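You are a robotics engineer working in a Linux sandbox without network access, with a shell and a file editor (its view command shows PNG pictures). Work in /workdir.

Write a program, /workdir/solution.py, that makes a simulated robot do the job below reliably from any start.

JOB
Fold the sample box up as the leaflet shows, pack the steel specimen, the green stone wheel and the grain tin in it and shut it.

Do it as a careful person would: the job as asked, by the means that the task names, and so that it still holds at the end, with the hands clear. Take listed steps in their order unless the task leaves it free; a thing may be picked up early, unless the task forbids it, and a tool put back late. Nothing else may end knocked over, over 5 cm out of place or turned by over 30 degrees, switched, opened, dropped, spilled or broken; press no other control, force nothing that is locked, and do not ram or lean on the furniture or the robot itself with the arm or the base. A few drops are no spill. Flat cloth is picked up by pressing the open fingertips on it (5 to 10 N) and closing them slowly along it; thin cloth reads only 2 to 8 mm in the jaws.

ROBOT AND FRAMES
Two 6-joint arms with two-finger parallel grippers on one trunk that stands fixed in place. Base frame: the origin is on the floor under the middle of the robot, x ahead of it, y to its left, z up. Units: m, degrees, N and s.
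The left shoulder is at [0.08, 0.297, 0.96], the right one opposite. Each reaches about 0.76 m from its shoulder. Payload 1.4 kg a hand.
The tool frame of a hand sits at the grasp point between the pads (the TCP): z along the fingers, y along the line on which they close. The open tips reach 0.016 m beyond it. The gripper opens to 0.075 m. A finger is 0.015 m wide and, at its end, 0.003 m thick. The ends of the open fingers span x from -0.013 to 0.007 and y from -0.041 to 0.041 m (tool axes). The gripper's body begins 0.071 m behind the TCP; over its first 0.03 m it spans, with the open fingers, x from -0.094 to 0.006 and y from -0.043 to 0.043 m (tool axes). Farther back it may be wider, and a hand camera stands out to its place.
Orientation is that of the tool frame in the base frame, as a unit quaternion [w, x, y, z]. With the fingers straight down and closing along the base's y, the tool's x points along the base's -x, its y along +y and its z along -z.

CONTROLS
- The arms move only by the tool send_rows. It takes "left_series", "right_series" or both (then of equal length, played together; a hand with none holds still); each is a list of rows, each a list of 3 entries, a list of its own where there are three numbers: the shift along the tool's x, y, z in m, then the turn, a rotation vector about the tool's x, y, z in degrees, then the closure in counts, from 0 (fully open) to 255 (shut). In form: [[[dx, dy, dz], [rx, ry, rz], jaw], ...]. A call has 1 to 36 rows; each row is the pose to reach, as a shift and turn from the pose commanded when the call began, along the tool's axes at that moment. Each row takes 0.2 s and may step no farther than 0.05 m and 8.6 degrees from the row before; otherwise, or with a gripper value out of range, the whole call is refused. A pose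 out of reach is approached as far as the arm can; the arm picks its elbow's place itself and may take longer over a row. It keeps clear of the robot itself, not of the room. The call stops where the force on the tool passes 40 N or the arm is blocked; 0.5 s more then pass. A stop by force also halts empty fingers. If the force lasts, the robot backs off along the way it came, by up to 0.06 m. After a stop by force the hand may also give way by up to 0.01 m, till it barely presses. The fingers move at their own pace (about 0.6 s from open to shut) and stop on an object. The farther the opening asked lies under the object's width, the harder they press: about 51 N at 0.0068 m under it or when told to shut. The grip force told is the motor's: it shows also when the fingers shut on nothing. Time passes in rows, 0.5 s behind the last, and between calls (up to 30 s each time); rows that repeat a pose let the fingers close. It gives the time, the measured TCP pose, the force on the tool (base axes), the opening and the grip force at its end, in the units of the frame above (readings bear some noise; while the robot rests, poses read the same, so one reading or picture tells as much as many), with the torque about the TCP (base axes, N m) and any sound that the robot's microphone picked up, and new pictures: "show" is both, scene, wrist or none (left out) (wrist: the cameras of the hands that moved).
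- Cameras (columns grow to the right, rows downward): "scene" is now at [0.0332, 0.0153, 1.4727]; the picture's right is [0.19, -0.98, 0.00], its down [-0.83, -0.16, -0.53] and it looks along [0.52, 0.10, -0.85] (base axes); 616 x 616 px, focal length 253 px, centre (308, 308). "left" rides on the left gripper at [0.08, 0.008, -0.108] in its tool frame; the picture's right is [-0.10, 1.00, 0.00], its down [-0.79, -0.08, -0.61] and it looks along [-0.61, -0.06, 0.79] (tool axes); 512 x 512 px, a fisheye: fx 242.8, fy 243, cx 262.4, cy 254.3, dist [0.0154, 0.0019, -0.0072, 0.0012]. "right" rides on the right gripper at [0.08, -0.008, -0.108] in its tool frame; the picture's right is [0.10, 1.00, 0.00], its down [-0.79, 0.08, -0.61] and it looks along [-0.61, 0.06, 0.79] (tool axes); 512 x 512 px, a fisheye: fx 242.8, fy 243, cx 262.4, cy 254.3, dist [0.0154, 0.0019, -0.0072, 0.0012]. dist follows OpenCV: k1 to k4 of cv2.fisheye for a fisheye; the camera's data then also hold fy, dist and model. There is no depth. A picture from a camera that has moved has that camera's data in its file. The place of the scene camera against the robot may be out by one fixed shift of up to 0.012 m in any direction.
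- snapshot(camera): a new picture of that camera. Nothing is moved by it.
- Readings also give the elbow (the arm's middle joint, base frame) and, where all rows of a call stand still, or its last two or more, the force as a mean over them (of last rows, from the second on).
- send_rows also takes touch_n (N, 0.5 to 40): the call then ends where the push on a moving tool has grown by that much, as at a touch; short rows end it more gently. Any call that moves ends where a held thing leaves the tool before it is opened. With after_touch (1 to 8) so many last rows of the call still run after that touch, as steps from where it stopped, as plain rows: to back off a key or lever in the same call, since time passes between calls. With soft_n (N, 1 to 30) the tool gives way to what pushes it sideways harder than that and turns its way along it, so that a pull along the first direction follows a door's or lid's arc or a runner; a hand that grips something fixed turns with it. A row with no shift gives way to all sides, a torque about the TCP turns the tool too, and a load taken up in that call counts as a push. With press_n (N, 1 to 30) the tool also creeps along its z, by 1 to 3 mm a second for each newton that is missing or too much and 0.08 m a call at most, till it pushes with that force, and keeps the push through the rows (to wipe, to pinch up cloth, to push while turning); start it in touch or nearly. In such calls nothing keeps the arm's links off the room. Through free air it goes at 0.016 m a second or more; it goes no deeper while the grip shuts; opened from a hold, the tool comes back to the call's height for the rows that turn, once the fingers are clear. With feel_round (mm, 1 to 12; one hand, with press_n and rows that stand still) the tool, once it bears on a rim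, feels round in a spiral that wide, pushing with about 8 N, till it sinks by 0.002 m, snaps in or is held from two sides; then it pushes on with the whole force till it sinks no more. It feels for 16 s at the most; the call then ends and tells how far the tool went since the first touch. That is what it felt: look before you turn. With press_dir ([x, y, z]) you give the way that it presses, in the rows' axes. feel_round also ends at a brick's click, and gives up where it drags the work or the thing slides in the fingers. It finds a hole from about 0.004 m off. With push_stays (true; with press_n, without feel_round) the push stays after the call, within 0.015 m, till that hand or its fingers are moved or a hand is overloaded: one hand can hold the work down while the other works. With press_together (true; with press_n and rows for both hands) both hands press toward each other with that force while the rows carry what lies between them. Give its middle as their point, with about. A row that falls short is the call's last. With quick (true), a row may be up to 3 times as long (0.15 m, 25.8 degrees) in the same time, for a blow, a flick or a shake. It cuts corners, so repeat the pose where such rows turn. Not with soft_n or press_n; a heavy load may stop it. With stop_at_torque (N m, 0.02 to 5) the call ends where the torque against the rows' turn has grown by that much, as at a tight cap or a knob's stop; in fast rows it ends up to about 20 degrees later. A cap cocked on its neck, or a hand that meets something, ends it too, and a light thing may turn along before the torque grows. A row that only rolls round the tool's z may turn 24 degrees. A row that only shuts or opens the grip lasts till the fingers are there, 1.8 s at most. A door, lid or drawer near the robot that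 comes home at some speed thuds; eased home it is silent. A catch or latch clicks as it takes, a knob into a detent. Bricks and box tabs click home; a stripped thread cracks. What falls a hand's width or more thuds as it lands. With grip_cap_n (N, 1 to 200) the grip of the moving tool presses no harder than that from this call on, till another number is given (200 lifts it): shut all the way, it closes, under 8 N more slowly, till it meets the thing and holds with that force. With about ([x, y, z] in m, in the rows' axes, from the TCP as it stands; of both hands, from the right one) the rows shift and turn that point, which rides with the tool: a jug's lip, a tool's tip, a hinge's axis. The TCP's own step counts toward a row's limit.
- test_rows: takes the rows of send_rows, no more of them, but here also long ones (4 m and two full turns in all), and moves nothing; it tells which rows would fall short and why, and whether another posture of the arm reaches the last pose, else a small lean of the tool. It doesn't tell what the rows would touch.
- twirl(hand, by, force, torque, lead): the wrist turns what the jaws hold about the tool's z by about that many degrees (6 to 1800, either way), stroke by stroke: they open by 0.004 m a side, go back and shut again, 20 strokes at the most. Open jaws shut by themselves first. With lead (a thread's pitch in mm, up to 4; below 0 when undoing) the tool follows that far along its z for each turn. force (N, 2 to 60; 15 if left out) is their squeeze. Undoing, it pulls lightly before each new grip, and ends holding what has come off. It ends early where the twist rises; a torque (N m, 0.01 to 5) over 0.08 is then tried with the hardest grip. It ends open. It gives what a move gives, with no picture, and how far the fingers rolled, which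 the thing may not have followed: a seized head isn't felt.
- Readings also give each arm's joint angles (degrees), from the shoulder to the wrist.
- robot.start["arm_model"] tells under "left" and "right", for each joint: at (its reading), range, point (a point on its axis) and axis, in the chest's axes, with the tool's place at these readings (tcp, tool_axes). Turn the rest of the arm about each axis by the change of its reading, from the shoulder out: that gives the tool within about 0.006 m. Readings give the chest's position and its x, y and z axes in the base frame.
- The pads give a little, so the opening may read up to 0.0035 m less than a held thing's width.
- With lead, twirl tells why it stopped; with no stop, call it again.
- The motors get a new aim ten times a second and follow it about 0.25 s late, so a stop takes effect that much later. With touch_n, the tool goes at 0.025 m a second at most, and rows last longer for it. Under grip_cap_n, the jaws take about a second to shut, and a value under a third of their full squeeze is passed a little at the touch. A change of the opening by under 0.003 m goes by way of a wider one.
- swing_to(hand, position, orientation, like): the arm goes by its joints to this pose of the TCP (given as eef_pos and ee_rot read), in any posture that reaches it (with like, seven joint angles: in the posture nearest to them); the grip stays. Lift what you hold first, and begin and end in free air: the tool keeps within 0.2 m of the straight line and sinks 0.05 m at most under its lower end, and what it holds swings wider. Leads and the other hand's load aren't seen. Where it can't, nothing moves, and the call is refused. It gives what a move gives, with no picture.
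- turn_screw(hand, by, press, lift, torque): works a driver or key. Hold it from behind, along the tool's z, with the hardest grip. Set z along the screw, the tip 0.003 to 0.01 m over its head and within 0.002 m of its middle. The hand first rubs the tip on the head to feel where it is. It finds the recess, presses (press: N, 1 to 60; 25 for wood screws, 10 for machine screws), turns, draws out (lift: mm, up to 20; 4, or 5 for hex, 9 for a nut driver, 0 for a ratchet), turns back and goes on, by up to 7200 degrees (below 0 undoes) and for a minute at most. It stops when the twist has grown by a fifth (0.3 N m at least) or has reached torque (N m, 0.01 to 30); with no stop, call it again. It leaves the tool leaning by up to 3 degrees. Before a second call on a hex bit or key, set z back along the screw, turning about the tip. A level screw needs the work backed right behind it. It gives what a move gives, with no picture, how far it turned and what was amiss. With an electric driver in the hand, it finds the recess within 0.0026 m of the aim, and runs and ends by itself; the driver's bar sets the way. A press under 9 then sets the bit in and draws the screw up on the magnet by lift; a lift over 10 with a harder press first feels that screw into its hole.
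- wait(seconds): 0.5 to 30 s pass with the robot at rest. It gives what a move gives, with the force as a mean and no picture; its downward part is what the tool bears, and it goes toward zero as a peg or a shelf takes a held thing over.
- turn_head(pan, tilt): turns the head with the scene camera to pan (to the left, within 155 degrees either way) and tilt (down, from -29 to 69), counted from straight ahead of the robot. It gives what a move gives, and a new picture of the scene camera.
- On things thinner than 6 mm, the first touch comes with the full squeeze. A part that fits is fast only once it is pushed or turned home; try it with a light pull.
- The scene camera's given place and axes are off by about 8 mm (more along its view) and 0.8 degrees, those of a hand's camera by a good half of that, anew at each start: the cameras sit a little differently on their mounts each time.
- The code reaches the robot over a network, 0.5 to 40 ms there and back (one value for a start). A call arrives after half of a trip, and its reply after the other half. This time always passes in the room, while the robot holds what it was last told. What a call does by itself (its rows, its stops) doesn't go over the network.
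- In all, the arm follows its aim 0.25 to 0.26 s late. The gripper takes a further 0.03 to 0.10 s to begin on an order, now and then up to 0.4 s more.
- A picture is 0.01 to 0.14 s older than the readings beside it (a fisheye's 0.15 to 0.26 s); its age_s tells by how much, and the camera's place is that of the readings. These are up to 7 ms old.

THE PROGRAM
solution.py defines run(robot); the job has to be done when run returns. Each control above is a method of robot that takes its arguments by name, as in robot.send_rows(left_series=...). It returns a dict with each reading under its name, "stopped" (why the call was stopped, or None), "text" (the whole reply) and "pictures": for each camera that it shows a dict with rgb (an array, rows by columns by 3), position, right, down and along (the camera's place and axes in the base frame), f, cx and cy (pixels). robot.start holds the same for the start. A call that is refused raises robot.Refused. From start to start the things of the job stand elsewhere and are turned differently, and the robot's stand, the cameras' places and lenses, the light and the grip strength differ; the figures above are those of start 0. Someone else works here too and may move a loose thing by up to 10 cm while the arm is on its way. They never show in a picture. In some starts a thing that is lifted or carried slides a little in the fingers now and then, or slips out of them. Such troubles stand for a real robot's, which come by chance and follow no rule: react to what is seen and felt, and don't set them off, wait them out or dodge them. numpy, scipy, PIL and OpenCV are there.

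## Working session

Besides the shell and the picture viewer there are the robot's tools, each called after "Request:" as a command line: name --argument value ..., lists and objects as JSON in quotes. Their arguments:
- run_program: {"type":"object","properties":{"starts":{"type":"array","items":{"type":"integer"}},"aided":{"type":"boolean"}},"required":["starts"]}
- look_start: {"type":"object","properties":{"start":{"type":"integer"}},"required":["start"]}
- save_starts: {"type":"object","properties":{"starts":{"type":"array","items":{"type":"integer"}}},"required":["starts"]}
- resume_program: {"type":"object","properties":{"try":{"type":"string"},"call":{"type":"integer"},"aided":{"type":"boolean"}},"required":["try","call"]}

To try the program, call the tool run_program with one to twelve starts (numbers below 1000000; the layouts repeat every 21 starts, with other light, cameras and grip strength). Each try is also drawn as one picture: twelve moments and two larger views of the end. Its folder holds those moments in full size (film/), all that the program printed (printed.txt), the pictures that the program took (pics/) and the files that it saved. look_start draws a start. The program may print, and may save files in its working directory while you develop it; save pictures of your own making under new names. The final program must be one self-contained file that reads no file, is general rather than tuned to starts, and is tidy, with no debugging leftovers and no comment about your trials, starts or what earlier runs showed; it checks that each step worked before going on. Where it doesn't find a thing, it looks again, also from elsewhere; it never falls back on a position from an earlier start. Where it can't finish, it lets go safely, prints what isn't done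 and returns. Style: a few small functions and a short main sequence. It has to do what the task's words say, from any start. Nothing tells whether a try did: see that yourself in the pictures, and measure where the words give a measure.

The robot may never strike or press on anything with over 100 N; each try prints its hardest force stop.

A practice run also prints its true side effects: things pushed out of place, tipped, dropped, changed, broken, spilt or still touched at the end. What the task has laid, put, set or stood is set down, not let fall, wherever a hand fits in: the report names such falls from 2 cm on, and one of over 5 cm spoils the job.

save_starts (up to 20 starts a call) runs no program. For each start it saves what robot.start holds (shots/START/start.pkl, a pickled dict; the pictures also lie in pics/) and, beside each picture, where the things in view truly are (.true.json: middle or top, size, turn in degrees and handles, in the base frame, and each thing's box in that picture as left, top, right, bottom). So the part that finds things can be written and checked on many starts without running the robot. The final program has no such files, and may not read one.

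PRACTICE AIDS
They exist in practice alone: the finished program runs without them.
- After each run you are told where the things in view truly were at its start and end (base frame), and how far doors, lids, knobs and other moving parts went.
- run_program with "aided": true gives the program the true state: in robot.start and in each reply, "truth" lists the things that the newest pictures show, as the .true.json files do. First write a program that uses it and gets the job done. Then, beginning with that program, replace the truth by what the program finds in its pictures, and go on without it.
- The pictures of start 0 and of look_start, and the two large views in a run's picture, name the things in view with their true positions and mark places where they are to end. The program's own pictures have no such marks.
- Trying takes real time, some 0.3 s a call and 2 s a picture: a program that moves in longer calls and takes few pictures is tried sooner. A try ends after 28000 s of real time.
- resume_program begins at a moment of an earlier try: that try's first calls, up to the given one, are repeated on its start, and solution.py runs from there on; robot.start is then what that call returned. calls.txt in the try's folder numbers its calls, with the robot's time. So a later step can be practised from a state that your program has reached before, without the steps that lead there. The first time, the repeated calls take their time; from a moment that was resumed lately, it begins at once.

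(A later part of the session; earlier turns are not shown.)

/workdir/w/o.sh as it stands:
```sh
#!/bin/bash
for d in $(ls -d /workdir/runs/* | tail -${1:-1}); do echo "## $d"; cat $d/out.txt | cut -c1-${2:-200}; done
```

```bash
cd /workdir; w/o.sh
```

```text
## /workdir/runs/035_start18
==== handle (call 26)
hold 12 270 180 slack 41.0
look029 r 114/0 d(0 1 0|0 0 0)  box(0 -1) y0 z0 t0 
push   t=56 r (-6 -167 -0.5) F(0.4 -6.6 3.5) w=75.0 box(0 0) y0 z0 t0 
top    t=57 r (-6 -168 5.6) F(-0.9 -2.7 -0.6) w=75.0 box(0 0) y0 z0 t0 F=2 
off    t=59 r (-5 -185 7.5) F(-0.5 0.6 0.1) w=75.0 box(0 0) y0 z0 t0 F=1 T=1 
push   t=62 r (-5 -167 -0.6) F(-0.6 -6.7 2.1) w=75.0 box(0 0) y0 z0 t0 
top    t=64 r (-4 -152 49.2) F(0.5 -3.5 -0.3) w=75.0 box(0 0) y0 z0 t0 F=21 T=11 I=10 
off    t=66 r (-4 -184 21.0) F(0.7 -0.5 0.8) w=75.0 box(0 0) y0 z0 t0 F=5 T=1 I=1 
look039 r 260/10 d(-2 -1 0|0 0 0) F:5/5 T:1/1 I:1/1 box(2 1) y0 z0 t0 
down   t=69 r (-3 -185 0.6) F(-0.6 -0.2 1.5) w=75.0 box(2 1) y0 z0 t0 
under  t=71 r (-3 -155 2.8) F(2.2 -1.2 -0.9) w=75.0 box(2 1) y0 z0 t0 F=6 
in     t=72 r (1 -147 5.3) F(0.6 -1.0 -1.9) w=75.0 box(2 1) y0 z0 t0 F=10 T=2 
pinch  t=73 r (11 -136 20.1) F(-1.2 0.9 1.4) w=2.0 box(3 2) y1 z0 t0 F=11 T=11 I=12 
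look044 r 221/53 d(0 0 0|0 0 0) F:2/11 T:21/11 I:21/12 box(3 2) y1 z0 t0 
free   t=75 r (9 -136 20.4) F(-1.6 -0.1 2.3) w=2.0 box(3 2) y1 z0 t0 
==== far side (call 46)
station [0.305 0.02 ] 28.0 slack 23.0
station [ 0.38 -0.04] 7.0 slack 25.0
look050 l 122/31 d(6 -3 -18|-3 -1 0) F:3/13 T:21/10 I:21/10 B:0/6 lid:0/5 box(-3 7) y-1 z46 t16 Eb=1 eb=1 F=13 T=10 I=10 B=6 lid=5 
gape   t=84 l (87 -24 3.9) F(2.1 -0.1 1.5) w=69.4 box(-8 0) y-1 z35 t19 S=-6 Eb=12 F=18 T=7 I=6 B=10 lid=8 W=1 
pinch  t=86 l (96 -23 -15.1) F(-0.4 0.1 0.4) w=0.3 box(-4 5) y-1 z16 t9 S=-1 Eb=5 F=15 T=9 I=9 B=5 lid=4 
TROUBLE the far side is not in the fingers ['line 732, in fold_side', 'line 719, in fold_flat_panel']
```

```bash
cd /workdir/w; ls; wc -l src/*.py; cat src/a_geo.py
```

```text
S.py
a.png
all.png
cal_10.pkl
cal_18.pkl
cam.py
e1.py
e10.py
e11.py
e12.py
e13.py
e14.py
e15.py
e2.py
e3.py
e4.py
e5.py
e6.py
e7.py
e8.py
e9.py
kin.py
leaf.png
lib0.py
lib1.py
mk.sh
mock.py
mock2.py
mont.py
o.sh
opt.py
opt2.py
opt3.py
p2.py
p3.py
plan.py
rect.pkl
src
t1.py
tab.py
truth.py
v1.py
v2.py
v3.py
v4.py
v5.py
v6.py
v7.py
x
  226 src/a_geo.py
   90 src/b_rig.py
  196 src/c_see.py
  241 src/d_job.py
   15 src/y_main.py
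   75 src/z_dev.py
  843 total
"""Folds the sample box as the leaflet shows, packs the three goods and shuts it.

All planning is done for a blank whose lid points to the robot's left; if it points
to the right, Rig mirrors the whole world. Poses are 4x4 matrices (or arrays of them).
Box frame: origin on the table under the middle of the base, y toward the lid.
"""
import cv2
import numpy as np
from numpy.linalg import inv, norm
from scipy.linalg import block_diag
from scipy.optimize import least_squares
from scipy.spatial.transform import Rotation

TABLE = 0.74
CARD = 0.003
TIP = 0.016                       # the fingertips lie this far beyond the TCP
SPAN = 0.075                      # widest opening of the jaws
FRONT, BACK = "right", "left"     # the hands at the blank's front end and at its lid end
OTHER = {FRONT: BACK, BACK: FRONT}
X, Y, Z = np.eye(3)


class Trouble(Exception):
    """A step did not work out."""


# ---------------------------------------------------------------- poses

def shift(x=0.0, y=0.0, z=0.0):
    p = np.stack(np.broadcast_arrays(x, y, z), -1)
    T = np.zeros(p.shape[:-1] + (4, 4)) + np.eye(4)
    T[..., :3, 3] = p
    return T


def spin(axis, degrees):
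    a = np.radians(degrees)
    T = np.zeros(np.shape(a) + (4, 4)) + np.eye(4)
    i, j = ("xyz".index(axis) + 1) % 3, ("xyz".index(axis) + 2) % 3
    T[..., i, i] = T[..., j, j] = np.cos(a)
    T[..., j, i], T[..., i, j] = np.sin(a), -np.sin(a)
    return T


def twist(move, turn):
    T = shift(*np.moveaxis(move, -1, 0))
    T[..., :3, :3] = Rotation.from_rotvec(np.array(turn)).as_matrix()
    return T


def turn_of(T):
    return Rotation.from_matrix(T[:3, :3]).as_rotvec()


def apply(T, points):
    return np.asarray(points) @ np.swapaxes(T[..., :3, :3], -1, -2) + T[..., None, :3, 3]


def place(T, point=(0, 0, 0)):
    return T[..., :3, :3] @ np.asarray(point, float) + T[..., :3, 3]


def between(A, B, s):
    T = A @ twist((0, 0, 0), turn_of(inv(A) @ B) * s)
    T[:3, 3] = place(A) * (1 - s) + place(B) * s
    return T


def on_table(x, y, yaw):
    return shift(x, y, TABLE) @ spin("z", yaw)


def yaw_of(T):
    return np.degrees(np.arctan2(-T[..., 0, 1], T[..., 1, 1]))


def finger(x, y, z, lean=0.0, toward=90.0, camera=180.0):
    """Tool with its tips at a point, leaning so that they point toward one heading,
    and with its camera toward another."""
    tilt = spin("z", toward) @ spin("y", -np.asarray(lean, float)) @ spin("z", np.subtract(camera, toward))
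    return shift(x, y, z) @ tilt @ spin("x", 180) @ shift(z=-TIP)


def pinch(u, v, slant, side):
    """Tool that pinches a panel from its free edge, in the panel's frame: tips at (u, v)."""
    T = np.eye(4)
    T[:3, :3] = np.c_[side * X, side * Z, -Y]
    return shift(u, v) @ spin("z", slant) @ T @ shift(z=-TIP)


# ---------------------------------------------------------------- the blank

def mirrored(half):
    return half + [(-u, v) for u, v in half[::-1]]


def handed(outline, sign):
    return [(sign * u, v) for u, v in outline[::sign]]


def ear(length):
    return [(22, 0), (22, length - 21), (12, length), (-22, length), (-22, 0)]


WING = [(60, 0), (55, 10), (45, 20.5), (33, 29), (17, 37), (-45, 37), (-60, 0)]

# name: parent, middle of the hinge (mm), heading away from it, outline about the hinge (mm)
SHEET = {
    "base": (None, (0, 0), 90, mirrored([(81.5, -71.5), (81.5, 71.5)])),
    "front wall": ("base", (0, -71.5), -90, mirrored([(82, 0), (82, 48.2)])),
    "wall top": ("front wall", (0, -119.7), -90, mirrored([(78.5, 0), (78, 6.7)])),
    "inner wall": ("wall top", (0, -126.4), -90, mirrored([(78, 0), (75.5, 44.6)])),
    "back wall": ("base", (0, 71.5), 90, mirrored([(82, 0), (82, 48)])),
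    "lid": ("back wall", (0, 119.5), 90, mirrored([(77, 0), (77, 132.9)])),
    "flap": ("lid", (0, 252.4), 90, mirrored([(69, 0), (56, 40)])),
}
for side, s in (("far", 1), ("near", -1)):
    SHEET[side + " side"] = ("base", (s * 81.5, 0), 90 - s * 90, mirrored([(68, 0), (68, 48)]))
    SHEET[side + " front ear"] = (side + " side", (s * 106, -68), -90, handed(ear(57.3), -s))
    SHEET[side + " back ear"] = (side + " side", (s * 106, 68), 90, handed(ear(55.3), s))
    SHEET[side + " wing"] = ("lid", (s * 77, 186), 90 - s * 90, handed(WING, s))
    SHEET[side + " tab"] = ("inner wall", (s * 45, -171), -90, mirrored([(17.5, 0), (16, 2.7)]))


PANELS = list(SHEET)
FLAT = {name: shift(x / 1000, y / 1000, CARD / 2) @ spin("z", heading - 90)
        for name, (_, (x, y), heading, _) in SHEET.items()}
HINGE = {name: inv(FLAT[parent]) @ FLAT[name] for name, (parent, *_) in SHEET.items() if parent}
CREASES = [name for name in HINGE if "tab" not in name]


def panel(name, folds):
    """Frame of a panel in the box frame: x along its hinge, y outward, z off its inner face."""
    if name == "base":
        return FLAT[name]
    return panel(SHEET[name][0], folds) @ HINGE[name] @ spin("x", folds.get(name, 0))


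def all_panels(folds):
    return np.stack(np.broadcast_arrays(*(panel(name, folds) for name in PANELS)), -3)


def corners(folds):
    return np.vstack([apply(panel(name, folds), [(u / 1000, v / 1000, 0) for u, v in SHEET[name][3]])
                      for name in SHEET])


# ---------------------------------------------------------------- the arms

SHOULDER = {"left": np.array([0.06, 0.3, 0.96]), "right": np.array([0.06, -0.3, 0.96])}
UPPER, LOWER, WRIST, ELBOW_SET = 0.264, 0.2522, 0.074, 13.76
STIFFNESS = np.radians([80, 80, 80, 10, 10, 10])      # N m per degree
LINKS = (((0, 0, 0), "z"), ((0.02, 0, 0), "y"), ((0, 0, 0.264), "y"),
         ((0.245, 0, 0.06), "y"), ((WRIST, 0, 0), "z"), ((0, 0, 0), "x"))
FLANGE = shift(0.1663, 0, -0.044) @ spin("y", 90)


def joints(hand, T):
    """Joint angles for tool poses, and how much of the arm's length is left over."""
    w = place(T @ inv(FLANGE)) - SHOULDER[hand]
    swing = np.degrees(np.arctan2(w[..., 1], w[..., 0]))
    R = spin("z", -swing) @ T
    pitch = np.arctan2(-R[..., 2, 2], R[..., 0, 2])
    yaw = np.degrees(np.arcsin(np.clip(R[..., 1, 2], -1, 1)))
    R = spin("z", -yaw) @ spin("y", -np.degrees(pitch)) @ R
    roll = np.degrees(np.arctan2(R[..., 2, 1], R[..., 1, 1]))
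    out = np.hypot(w[..., 0], w[..., 1]) - WRIST * np.cos(pitch) - 0.02
    up = w[..., 2] + WRIST * np.sin(pitch)
    bend = np.arccos(np.clip((out ** 2 + up ** 2 - UPPER ** 2 - LOWER ** 2) / (2 * UPPER * LOWER), -1, 1))
    lift = np.degrees(np.arctan2(out, up) - np.arctan2(LOWER * np.sin(bend), UPPER + LOWER * np.cos(bend)))
    elbow = np.degrees(bend) + ELBOW_SET - 90
    q = np.stack([swing, lift, elbow, np.degrees(pitch) - lift - elbow, yaw, roll], -1)
    return q, UPPER + LOWER - np.hypot(out, up)


def links(hand, q):
    """Frames of the six joints and of the tool."""
    frames = [shift(*SHOULDER[hand])]
    for i, (offset, axis) in enumerate(LINKS):
        frames.append(frames[-1] @ shift(*offset) @ spin(axis, q[..., i]))
    return frames[1:] + [frames[-1] @ FLANGE]


def bent(hand, T, errors):
    """Where a tool pose gets to when the joints are off by some degrees."""
    return links(hand, joints(hand, T)[0] + errors)[-1]


def pushing(hand, T, force, tip=(0, 0, TIP)):
    """The command under which the soft arm stands at T and pushes with a force."""
    torque = [np.cross(place(T, tip) - place(F), force) @ F[:3, "xyz".index(axis)]
              for F, (_, axis) in zip(links(hand, joints(hand, T)[0]), LINKS)]
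    return bent(hand, T, torque / STIFFNESS)


def balls(hand, T, opening=0.01):
    """Centres and radii of balls that cover the hand and the forearm."""
    body = [(-0.044, 0, z, 0.033) for z in (-0.185, -0.155, -0.125)]
    body += [(x, y, -0.086, 0.021) for x in (-0.078, -0.044, -0.01) for y in (-0.028, 0, 0.028)]
    body += [(0.039, 0, -0.137, 0.009), (0.066, 0, -0.126, 0.009), (0.088, 0, -0.118, 0.022)]
    body += [(x, s * (opening / 2 + y), z, r) for s in (-1, 1) for x, y, z, r in
             ((-0.01, 0.007, -0.03, 0.013), (-0.008, 0.01, -0.058, 0.016), (-0.045, 0.004, -0.05, 0.012))]
    body = np.array(body)
    frames = links(hand, joints(hand, T)[0])
    forearm = apply(frames[2], np.linspace((0, 0, 0), LINKS[3][0], 4))
    motor = apply(frames[3], [(WRIST, 0, 0.045), (WRIST, 0, 0.075)])
    return (np.concatenate([apply(T, body[:, :3]), forearm, motor], -2),
            np.r_[body[:, 3], 0.055, 0.045, 0.045, 0.05, 0.036, 0.036])


def slack(hand, T, room, opening=0.01, other=None, solid=True):
    """How far tool poses are from the joint limits, the robot's body, the room and the other
    hand's poses, in degrees or millimetres, whichever is least."""
    q, spare = joints(hand, T)
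    centres, radii = balls(hand, T, opening)
    ahead, height = centres[..., 0], centres[..., 2]
    gaps = [np.hypot(np.maximum(ahead - 0.155, 0), np.maximum(height - 0.895, 0)) - radii]
    if solid:
        gaps += [height - radii - TABLE + 0.015, room.to_leaflet(centres) - radii + 0.01]
    if other is not None:
        theirs, their_radii = balls(OTHER[hand], other)
        squares = ((centres ** 2).sum(-1)[..., None] + (theirs ** 2).sum(-1)[..., None, :]
                   - 2 * centres @ np.swapaxes(theirs, -1, -2))
        gaps.append((np.sqrt(np.maximum(squares, 0)) - their_radii).min(-1) - radii - 0.008)
    limits = [88 - abs(q[..., 3]), 88 - abs(q[..., 4]), 118 - abs(q[..., 5]), 82 - q[..., 2], spare * 1000]
    return np.min(np.broadcast_arrays(*limits, *(g.min(-1) * 1000 for g in gaps)), 0)
```

```bash
cd /workdir/w; cat src/b_rig.py src/c_see.py
```

```text
# ---------------------------------------------------------------- the robot

class Rig:
    """Moves the hands through poses, in the real world or in its mirror image."""

    def __init__(self, robot):
        self.robot, self.reply = robot, robot.start
        self.glass, self.real = np.eye(4), {FRONT: FRONT, BACK: BACK}
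        self.errors = {hand: np.zeros(6) for hand in OTHER}     # true joint angles less their readings
        self.sent = {hand: self.reading(hand) for hand in OTHER}
        self.jaw = {hand: SPAN for hand in OTHER}

    def mirror(self):
        self.glass, self.real = np.diag([1.0, -1, 1, 1]), OTHER
        self.sent = {hand: self.glass @ self.sent[OTHER[hand]] @ self.glass for hand in OTHER}
        self.jaw = {hand: self.jaw[OTHER[hand]] for hand in OTHER}

    def read(self, hand, what):
        return self.reply[f"{self.real[hand]}_{what}"]

    def reading(self, hand):
        w, x, y, z = self.read(hand, "ee_rot")
        T = twist(self.read(hand, "eef_pos"), Rotation.from_quat([x, y, z, w]).as_rotvec())
        return self.glass @ T @ self.glass

    def pose(self, hand):
        return bent(hand, self.reading(hand), self.errors[hand])

    def aim(self, hand):
        return bent(hand, self.sent[hand], self.errors[hand])

    def force(self, hand):
        return self.glass[:3, :3] @ self.read(hand, "ft_force")

    def move(self, paths, jaws=None, step=0.03, turn=7.0, rest=0):
        """Takes the hands through their lists of poses, in step with each other."""
        self.jaw.update(jaws or {})
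        paths = {hand: bent(hand, np.array(poses), -self.errors[hand]) for hand, poses in paths.items()}
        rows = {hand: [self.sent[hand]] for hand in paths}
        for goals in zip(*paths.values()):
            legs = [(rows[hand][-1], goal) for hand, goal in zip(paths, goals)]
            count = int(max(max(norm(place(A) - place(B)) / step, np.degrees(norm(turn_of(inv(A) @ B))) / turn)
                            for A, B in legs) - 1e-6) + 1
            for hand, (A, B) in zip(paths, legs):
                rows[hand] += [between(A, B, (i + 1) / count) for i in range(count)]
        rows = {hand: poses[1:] + poses[-1:] * rest for hand, poses in rows.items()}
        for i in range(0, len(next(iter(rows.values()))), 36):
            self.send({hand: poses[i:i + 36] for hand, poses in rows.items()})

    def send(self, rows):
        series = {}
        for hand, poses in rows.items():
            steps = [self.glass @ inv(self.sent[hand]) @ T @ self.glass for T in poses]
            closure = int(round(255 * (1 - self.jaw[hand] / SPAN)))
            series[self.real[hand] + "_series"] = [
                [place(D).tolist(), np.degrees(turn_of(D)).tolist(), closure] for D in steps]
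        self.reply = self.robot.send_rows(**series)
        fault = self.reply["stopped"] or next((v for k, v in self.reply.items() if "out of reach" in k), None)
        for hand, poses in rows.items():
            self.sent[hand] = self.reading(hand) if fault else poses[-1]
        if fault:
            log([l for l in self.reply['text'].splitlines() if 'row' in l or 'command' in l])
            raise Trouble(fault)

    def go(self, hand, *poses, jaw=None, **pace):
        self.move({hand: poses}, None if jaw is None else {hand: jaw}, **pace)

    def arch(self, hand, goal, count=6):
        """Poses on the way to a goal by way of the joints, nowhere lower than the straight line."""
        start, end = joints(hand, self.aim(hand))[0], joints(hand, goal)[0]
        s = np.linspace(0, 1, count + 1)[1:-1]
        way = links(hand, start + s[:, None] * (end - start))[-1]
        floor = self.aim(hand)[2, 3] * (1 - s) + goal[2, 3] * s
        way[:, 2, 3] = np.maximum(way[:, 2, 3], floor)
        return [*way, goal]

    def travel(self, goals, jaws=None, rest=0):
        self.move({hand: self.arch(hand, goal) for hand, goal in goals.items()}, jaws, step=0.045, turn=8.4, rest=rest)

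    def wait(self, seconds):
        self.reply = self.robot.wait(seconds=seconds)

    def picture(self, camera):
        name = self.real.get(camera, camera)
        shot = dict(self.robot.snapshot(camera=name)["pictures"][name])
        for key in ("position", "right", "down", "along"):
            shot[key] = self.glass[:3, :3] @ shot[key]
        return shot


# ---------------------------------------------------------------- pictures

class View:
    """A picture, with the pose of its camera (x right, y down, z along the view)."""

    def __init__(self, shot):
        self.shot, self.pose = shot, np.eye(4)
        self.pose[:3] = np.c_[shot["right"], shot["down"], shot["along"], shot["position"]]
        self.rgb = cv2.GaussianBlur(shot["rgb"].astype(np.float32), (0, 0), 0.7)
        r, g, b = np.moveaxis(self.rgb, -1, 0) + 4
        self.card = np.clip(np.minimum(((r - b) / (r + b) - 0.06) / 0.08, (r / g - 0.95) / 0.08), 0, 1)
        self.card *= np.clip((r - 40) / 20, 0, 1)
        self.clear = (1 - self.card) * np.clip((g - 45) / 20, 0, 1)
        self.shade = np.log(r)

    def project(self, points):
        """Pixels of points that are given in the camera's frame."""
        s = self.shot
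        radius = np.hypot(points[..., 0], points[..., 1]) + 1e-9
        angle = np.arctan2(radius, points[..., 2])
        if s.get("model") == "fisheye":
            spread = angle * np.polyval([*s["dist"][::-1], 1], np.minimum(angle, 1.4) ** 2)
        else:
            spread = np.tan(np.minimum(angle, 1.4))
        return points[..., :2] * (spread / radius)[..., None] * (s["f"], s.get("fy", s["f"])) + (s["cx"], s["cy"])

    def sample(self, image, pixels):
        return cv2.remap(image, pixels.astype(np.float32), None, cv2.INTER_LINEAR)


def outline_points(spacing=0.005):
    """Points along the outline of every panel: its number, place, outward normal, and whether on a hinge."""
    found = []
    for number, name in enumerate(PANELS):
        ring = np.array([(u, v, 0) for u, v in SHEET[name][3]]) / 1000
        for a, b in zip(ring, np.roll(ring, -1, 0)):
            count = int(norm(b - a) / spacing + 0.3)
            found += [(number, a + (b - a) * (i + 0.5) / count, np.cross(b - a, Z) / norm(b - a)) for i in range(count)]
    return [np.array(column) for column in zip(*found)]


def first_hit(frames, points):
    """For rays from the origin through points: at what multiple of the point they first meet a panel."""
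    nearest = np.full(len(points), np.inf)
    for name, F in zip(PANELS, frames):
        along = place(F) @ F[:3, 2] / (points @ F[:3, 2] + 1e-12)
        local = (points * along[:, None] - place(F)) @ F[:3, :2] * 1000
        ring = np.array(SHEET[name][3], float)
        sides, to_point = np.roll(ring, -1, 0) - ring, local[:, None] - ring
        inside = (sides[:, 0] * to_point[..., 1] >= sides[:, 1] * to_point[..., 0]).all(1)
        nearest = np.where(inside & (along > 0), np.minimum(nearest, along), nearest)
    return nearest


RIM_PANEL, RIM_POINT, RIM_NORMAL = outline_points()


def visible_edges(view, frames, hands):
    """The outline points that can be seen, for panel frames and the hands' balls in the camera's
    frame: their panels, places on these, pixels, normals in the picture, and which lie against card."""
    F = frames[RIM_PANEL]
    middle, out, face = (F[:, :3, :3] @ RIM_POINT[..., None])[..., 0] + place(F), \
        (F[:, :3, :3] @ RIM_NORMAL[..., None])[..., 0], F[:, :3, 2]
    across = np.cross(np.cross(out, face), middle)
    across *= np.sign((across * out).sum(1))[:, None] / norm(across, axis=1)[:, None]
    lip = np.sign((across * face).sum(1))[:, None] * CARD / 2
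    points, reach = middle + lip * face, norm(middle, axis=1)
    pixels = view.project(points)
    tangent = view.project(points + 1e-4 * np.cross(out, face)) - pixels
    normal = tangent[:, ::-1] * (1, -1) / (norm(tangent, axis=1)[:, None] + 1e-12)
    normal *= np.sign((normal * (view.project(points + 1e-4 * across) - pixels)).sum(1))[:, None]
    beyond = np.minimum(*(first_hit(frames, points + across * (k * reach[:, None])) for k in (0.006, 0.02)))
    centres, radii = hands
    ahead = np.clip(points @ centres.T / reach[:, None] ** 2, 0, 1)
    seen = (norm(ahead[..., None] * points[:, None] - centres, axis=-1) > radii).all(1)
    seen &= (first_hit(frames, middle) > 1 - 0.004 / reach) & (beyond > 1 + 0.008 / reach)
    seen &= (points[:, 2] > 0.42 * reach) & (abs(pixels - len(view.rgb) / 2) < len(view.rgb) / 2 - 6).all(1)
    return RIM_PANEL[seen], (RIM_POINT + lip * Z)[seen], pixels[seen], normal[seen], np.isfinite(beyond[seen])


def edge_profiles(view, pixels, normal, on_card, steps):
    """How much the picture looks like the expected edge, at steps along the normals."""
    line = pixels[:, None] + steps[:, None] * normal[:, None]
    def at(image, *offsets):
        return np.mean([view.sample(image, line + offset * normal[:, None]) for offset in offsets], 0)
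    inner = at(view.card, -1, -2.5)
    outer = inner * (1 - at(view.card, 1, 2)) * np.clip(2 * at(view.clear, 2.5, 4.5), 0, 1)
    step = np.clip((abs(at(view.shade, 1) - at(view.shade, -1)) - 0.03) / 0.12, 0, 1)
    profiles = np.where(on_card[:, None], 0.6 * step * inner * at(view.card, 3, 5), outer)
    return profiles ** 2


def fit(view, scene, mean, covariance, hands):
    """Adjusts parameters so that the model's edges meet the picture's. scene(parameters) gives the
    panels' frames in the camera's frame. Returns them, their covariance, and the share of each
    panel's edges that was found."""
    rng, state, prior = np.random.default_rng(0), mean.copy(), inv(covariance)
    for reach, starts in ((48, 40), (14, 8), (6, 1), (4, 1)):
        frames = scene(state)
        panels, points, pixels, normal, on_card = visible_edges(view, frames, hands)
        if len(points) < 12:
            return mean, covariance, np.zeros((2, len(PANELS)))
        nudged = scene(state + 1e-5 * np.eye(len(state)))[:, panels]
        moved = view.project((nudged[..., :3, :3] @ points[..., None])[..., 0] + place(nudged))
        J = ((moved - pixels) * normal).sum(-1).T / 1e-5
        steps = np.arange(-reach, reach + 0.1, 1.0 if reach > 10 else 0.5)
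        profiles = edge_profiles(view, pixels, normal, on_card, steps)
        guesses = rng.multivariate_normal(0 * mean, covariance * (reach / 48) ** 2, starts)
        guesses[0] = 0
        for width in np.geomspace(reach / 3, 1.2, 8):
            near = profiles * np.exp(-0.5 * ((steps - (guesses @ J.T)[..., None]) / width) ** 2)
            mass = near.sum(-1) * (steps[1] - steps[0])
            weight = mass / (mass + 0.4) / (3 + width) ** 2
            target = near @ steps / (near.sum(-1) + 1e-9)
            information = prior + J.T * weight[:, None] @ J
            guesses = np.linalg.solve(information, ((weight * target) @ J + prior @ (mean - state))[..., None])[..., 0]
        off = state + guesses - mean
        best = np.argmax((mass / (mass + 0.4)).sum(1) - ((off @ prior) * off).sum(1))
        state = state + guesses[best]
    inner, outer = (pixels + (J @ guesses[best] + offset)[:, None] * normal for offset in (-3, 3))
    found = mass[best] > 0.2
    missed = (view.sample(view.clear, inner[None])[0] > 0.5) | (~on_card & (view.sample(view.card, outer[None])[0] > 0.5))
    return state, inv(information[best]), [np.bincount(panels, which, len(PANELS)) for which in (found, missed & ~found)]


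def apex(view, guess):
    """Pixel of the dark fingertip near a guess."""
    patch = cv2.resize(cv2.getRectSubPix(view.rgb.max(-1), (61, 61), tuple(map(float, guess))), None, fx=4, fy=4)
    dark = (patch <= np.percentile(patch, (3, 55)).mean()).astype(np.uint8)
    _, labels, stats, _ = cv2.connectedComponentsWithStats(cv2.morphologyEx(dark, cv2.MORPH_OPEN, np.ones((7, 7))))
    rows, columns = np.nonzero(labels == 1 + np.argmax(np.r_[stats[1:, 4], 0]))
    return guess + (np.array([columns[rows < rows[0] + 8].mean(), rows[0]]) - 121.5) / 4 if len(rows) else guess + 99


def mount_error(view, tool):
    """How far a hand camera sits off its given place, told by the open fingertips; None if unclear."""
    tips = apply(inv(view.pose) @ tool, [(0.005, -0.04, TIP), (0.005, 0.04, TIP)])
    seen = np.array([apex(view, guess) for guess in view.project(tips)])
    found = least_squares(lambda error: (view.project(tips - error / 1000) - seen).ravel(), np.zeros(3))
    return found.x / 1000 if abs(found.fun).max() < 1.2 and norm(found.x) < 20 else None


class Tracker:
    """Keeps the box's pose and folds, and the errors of the arms, up to date from the hand cameras."""

    def __init__(self, rig, box):
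        self.rig, self.box, self.folds = rig, box, dict.fromkeys(CREASES, 0.0)
        self.errors = np.zeros((2, 6))
        self.mounts = {hand: [] for hand in OTHER}
        self.doubt = np.diag(np.r_[[2.5] * 12, 0.012, 0.012, 1e-4, 1e-3, 1e-3, 0.04] ** 2)

    def loosen(self, slide, yaw, lift=0.0, tilt=0.0):
        """Allows for the box having moved by about so much."""
        spread = np.r_[slide, slide, lift, np.radians([tilt, tilt, yaw])]
        self.doubt[12:, 12:] += np.diag(spread ** 2)

    def camera(self, hand, view):
        """Pose of a hand's camera in its tool frame."""
        error = np.median(self.mounts[hand], 0) if self.mounts[hand] else np.zeros(3)
        return inv(self.rig.reading(hand)) @ view.pose @ shift(*error)

    def look(self, hand, loose=None):
        """Takes a picture with a hand and fits the model to it; loose tells by about how many degrees
        creases may be off. Returns the share of each panel's edges found, or None if the fit fails."""
        rig, view, arm = self.rig, View(self.rig.picture(hand)), list(OTHER).index(hand)
        error = mount_error(view, rig.reading(hand)) if rig.read(hand, "width") > SPAN - 0.001 else None
        if error is not None:
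            self.mounts[hand].append(error)
        mount, q = self.camera(hand, view), joints(hand, rig.reading(hand))[0]
        folds = np.array([self.folds[name] for name in CREASES])

        def camera(p):
            return links(hand, q + p[..., 6 * arm:6 * arm + 6] + p[..., 18:24])[-1] @ mount

        def scene(p):
            box = self.box @ twist(p[..., 12:15], p[..., 15:18])
            return (inv(camera(p)) @ box)[..., None, :, :] @ all_panels(dict(zip(CREASES, p[..., 24:].T)))

        mean = np.r_[self.errors.ravel(), np.zeros(12), folds]
        spread = [0.3] * 6 + [(loose or {}).get(name, 2.0 if self.folds[name] else 0.2) for name in CREASES]
        own, other = (balls(h, rig.pose(h), rig.read(h, "width")) for h in (hand, OTHER[hand]))
        hands = (apply(inv(rig.pose(hand) @ mount), np.r_[own[0][:12], own[0][15:21], other[0]]),
                 np.r_[own[1][:12], own[1][15:21], other[1]])
        p, covariance, (found, missed) = fit(view, scene, mean, block_diag(self.doubt, np.diag(spread) ** 2), hands)
        self.debug(hand, view, scene, mean, p, hands, found, missed)
        if found.sum() < 25 or found.sum() < 2.5 * missed.sum():
            return None
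        self.errors, self.doubt = p[:12].reshape(2, 6), covariance[:18, :18]
        rig.errors = dict(zip(OTHER, self.errors))
        rig.errors[hand] = rig.errors[hand] + p[18:24]
        self.box = self.box @ twist(p[12:15], p[15:18])
        self.folds = {name: angle if self.folds[name] or name in (loose or {}) else 0.0
                      for name, angle in zip(CREASES, p[24:])}
        return dict(zip(PANELS, found / (found + missed + 2)))
```

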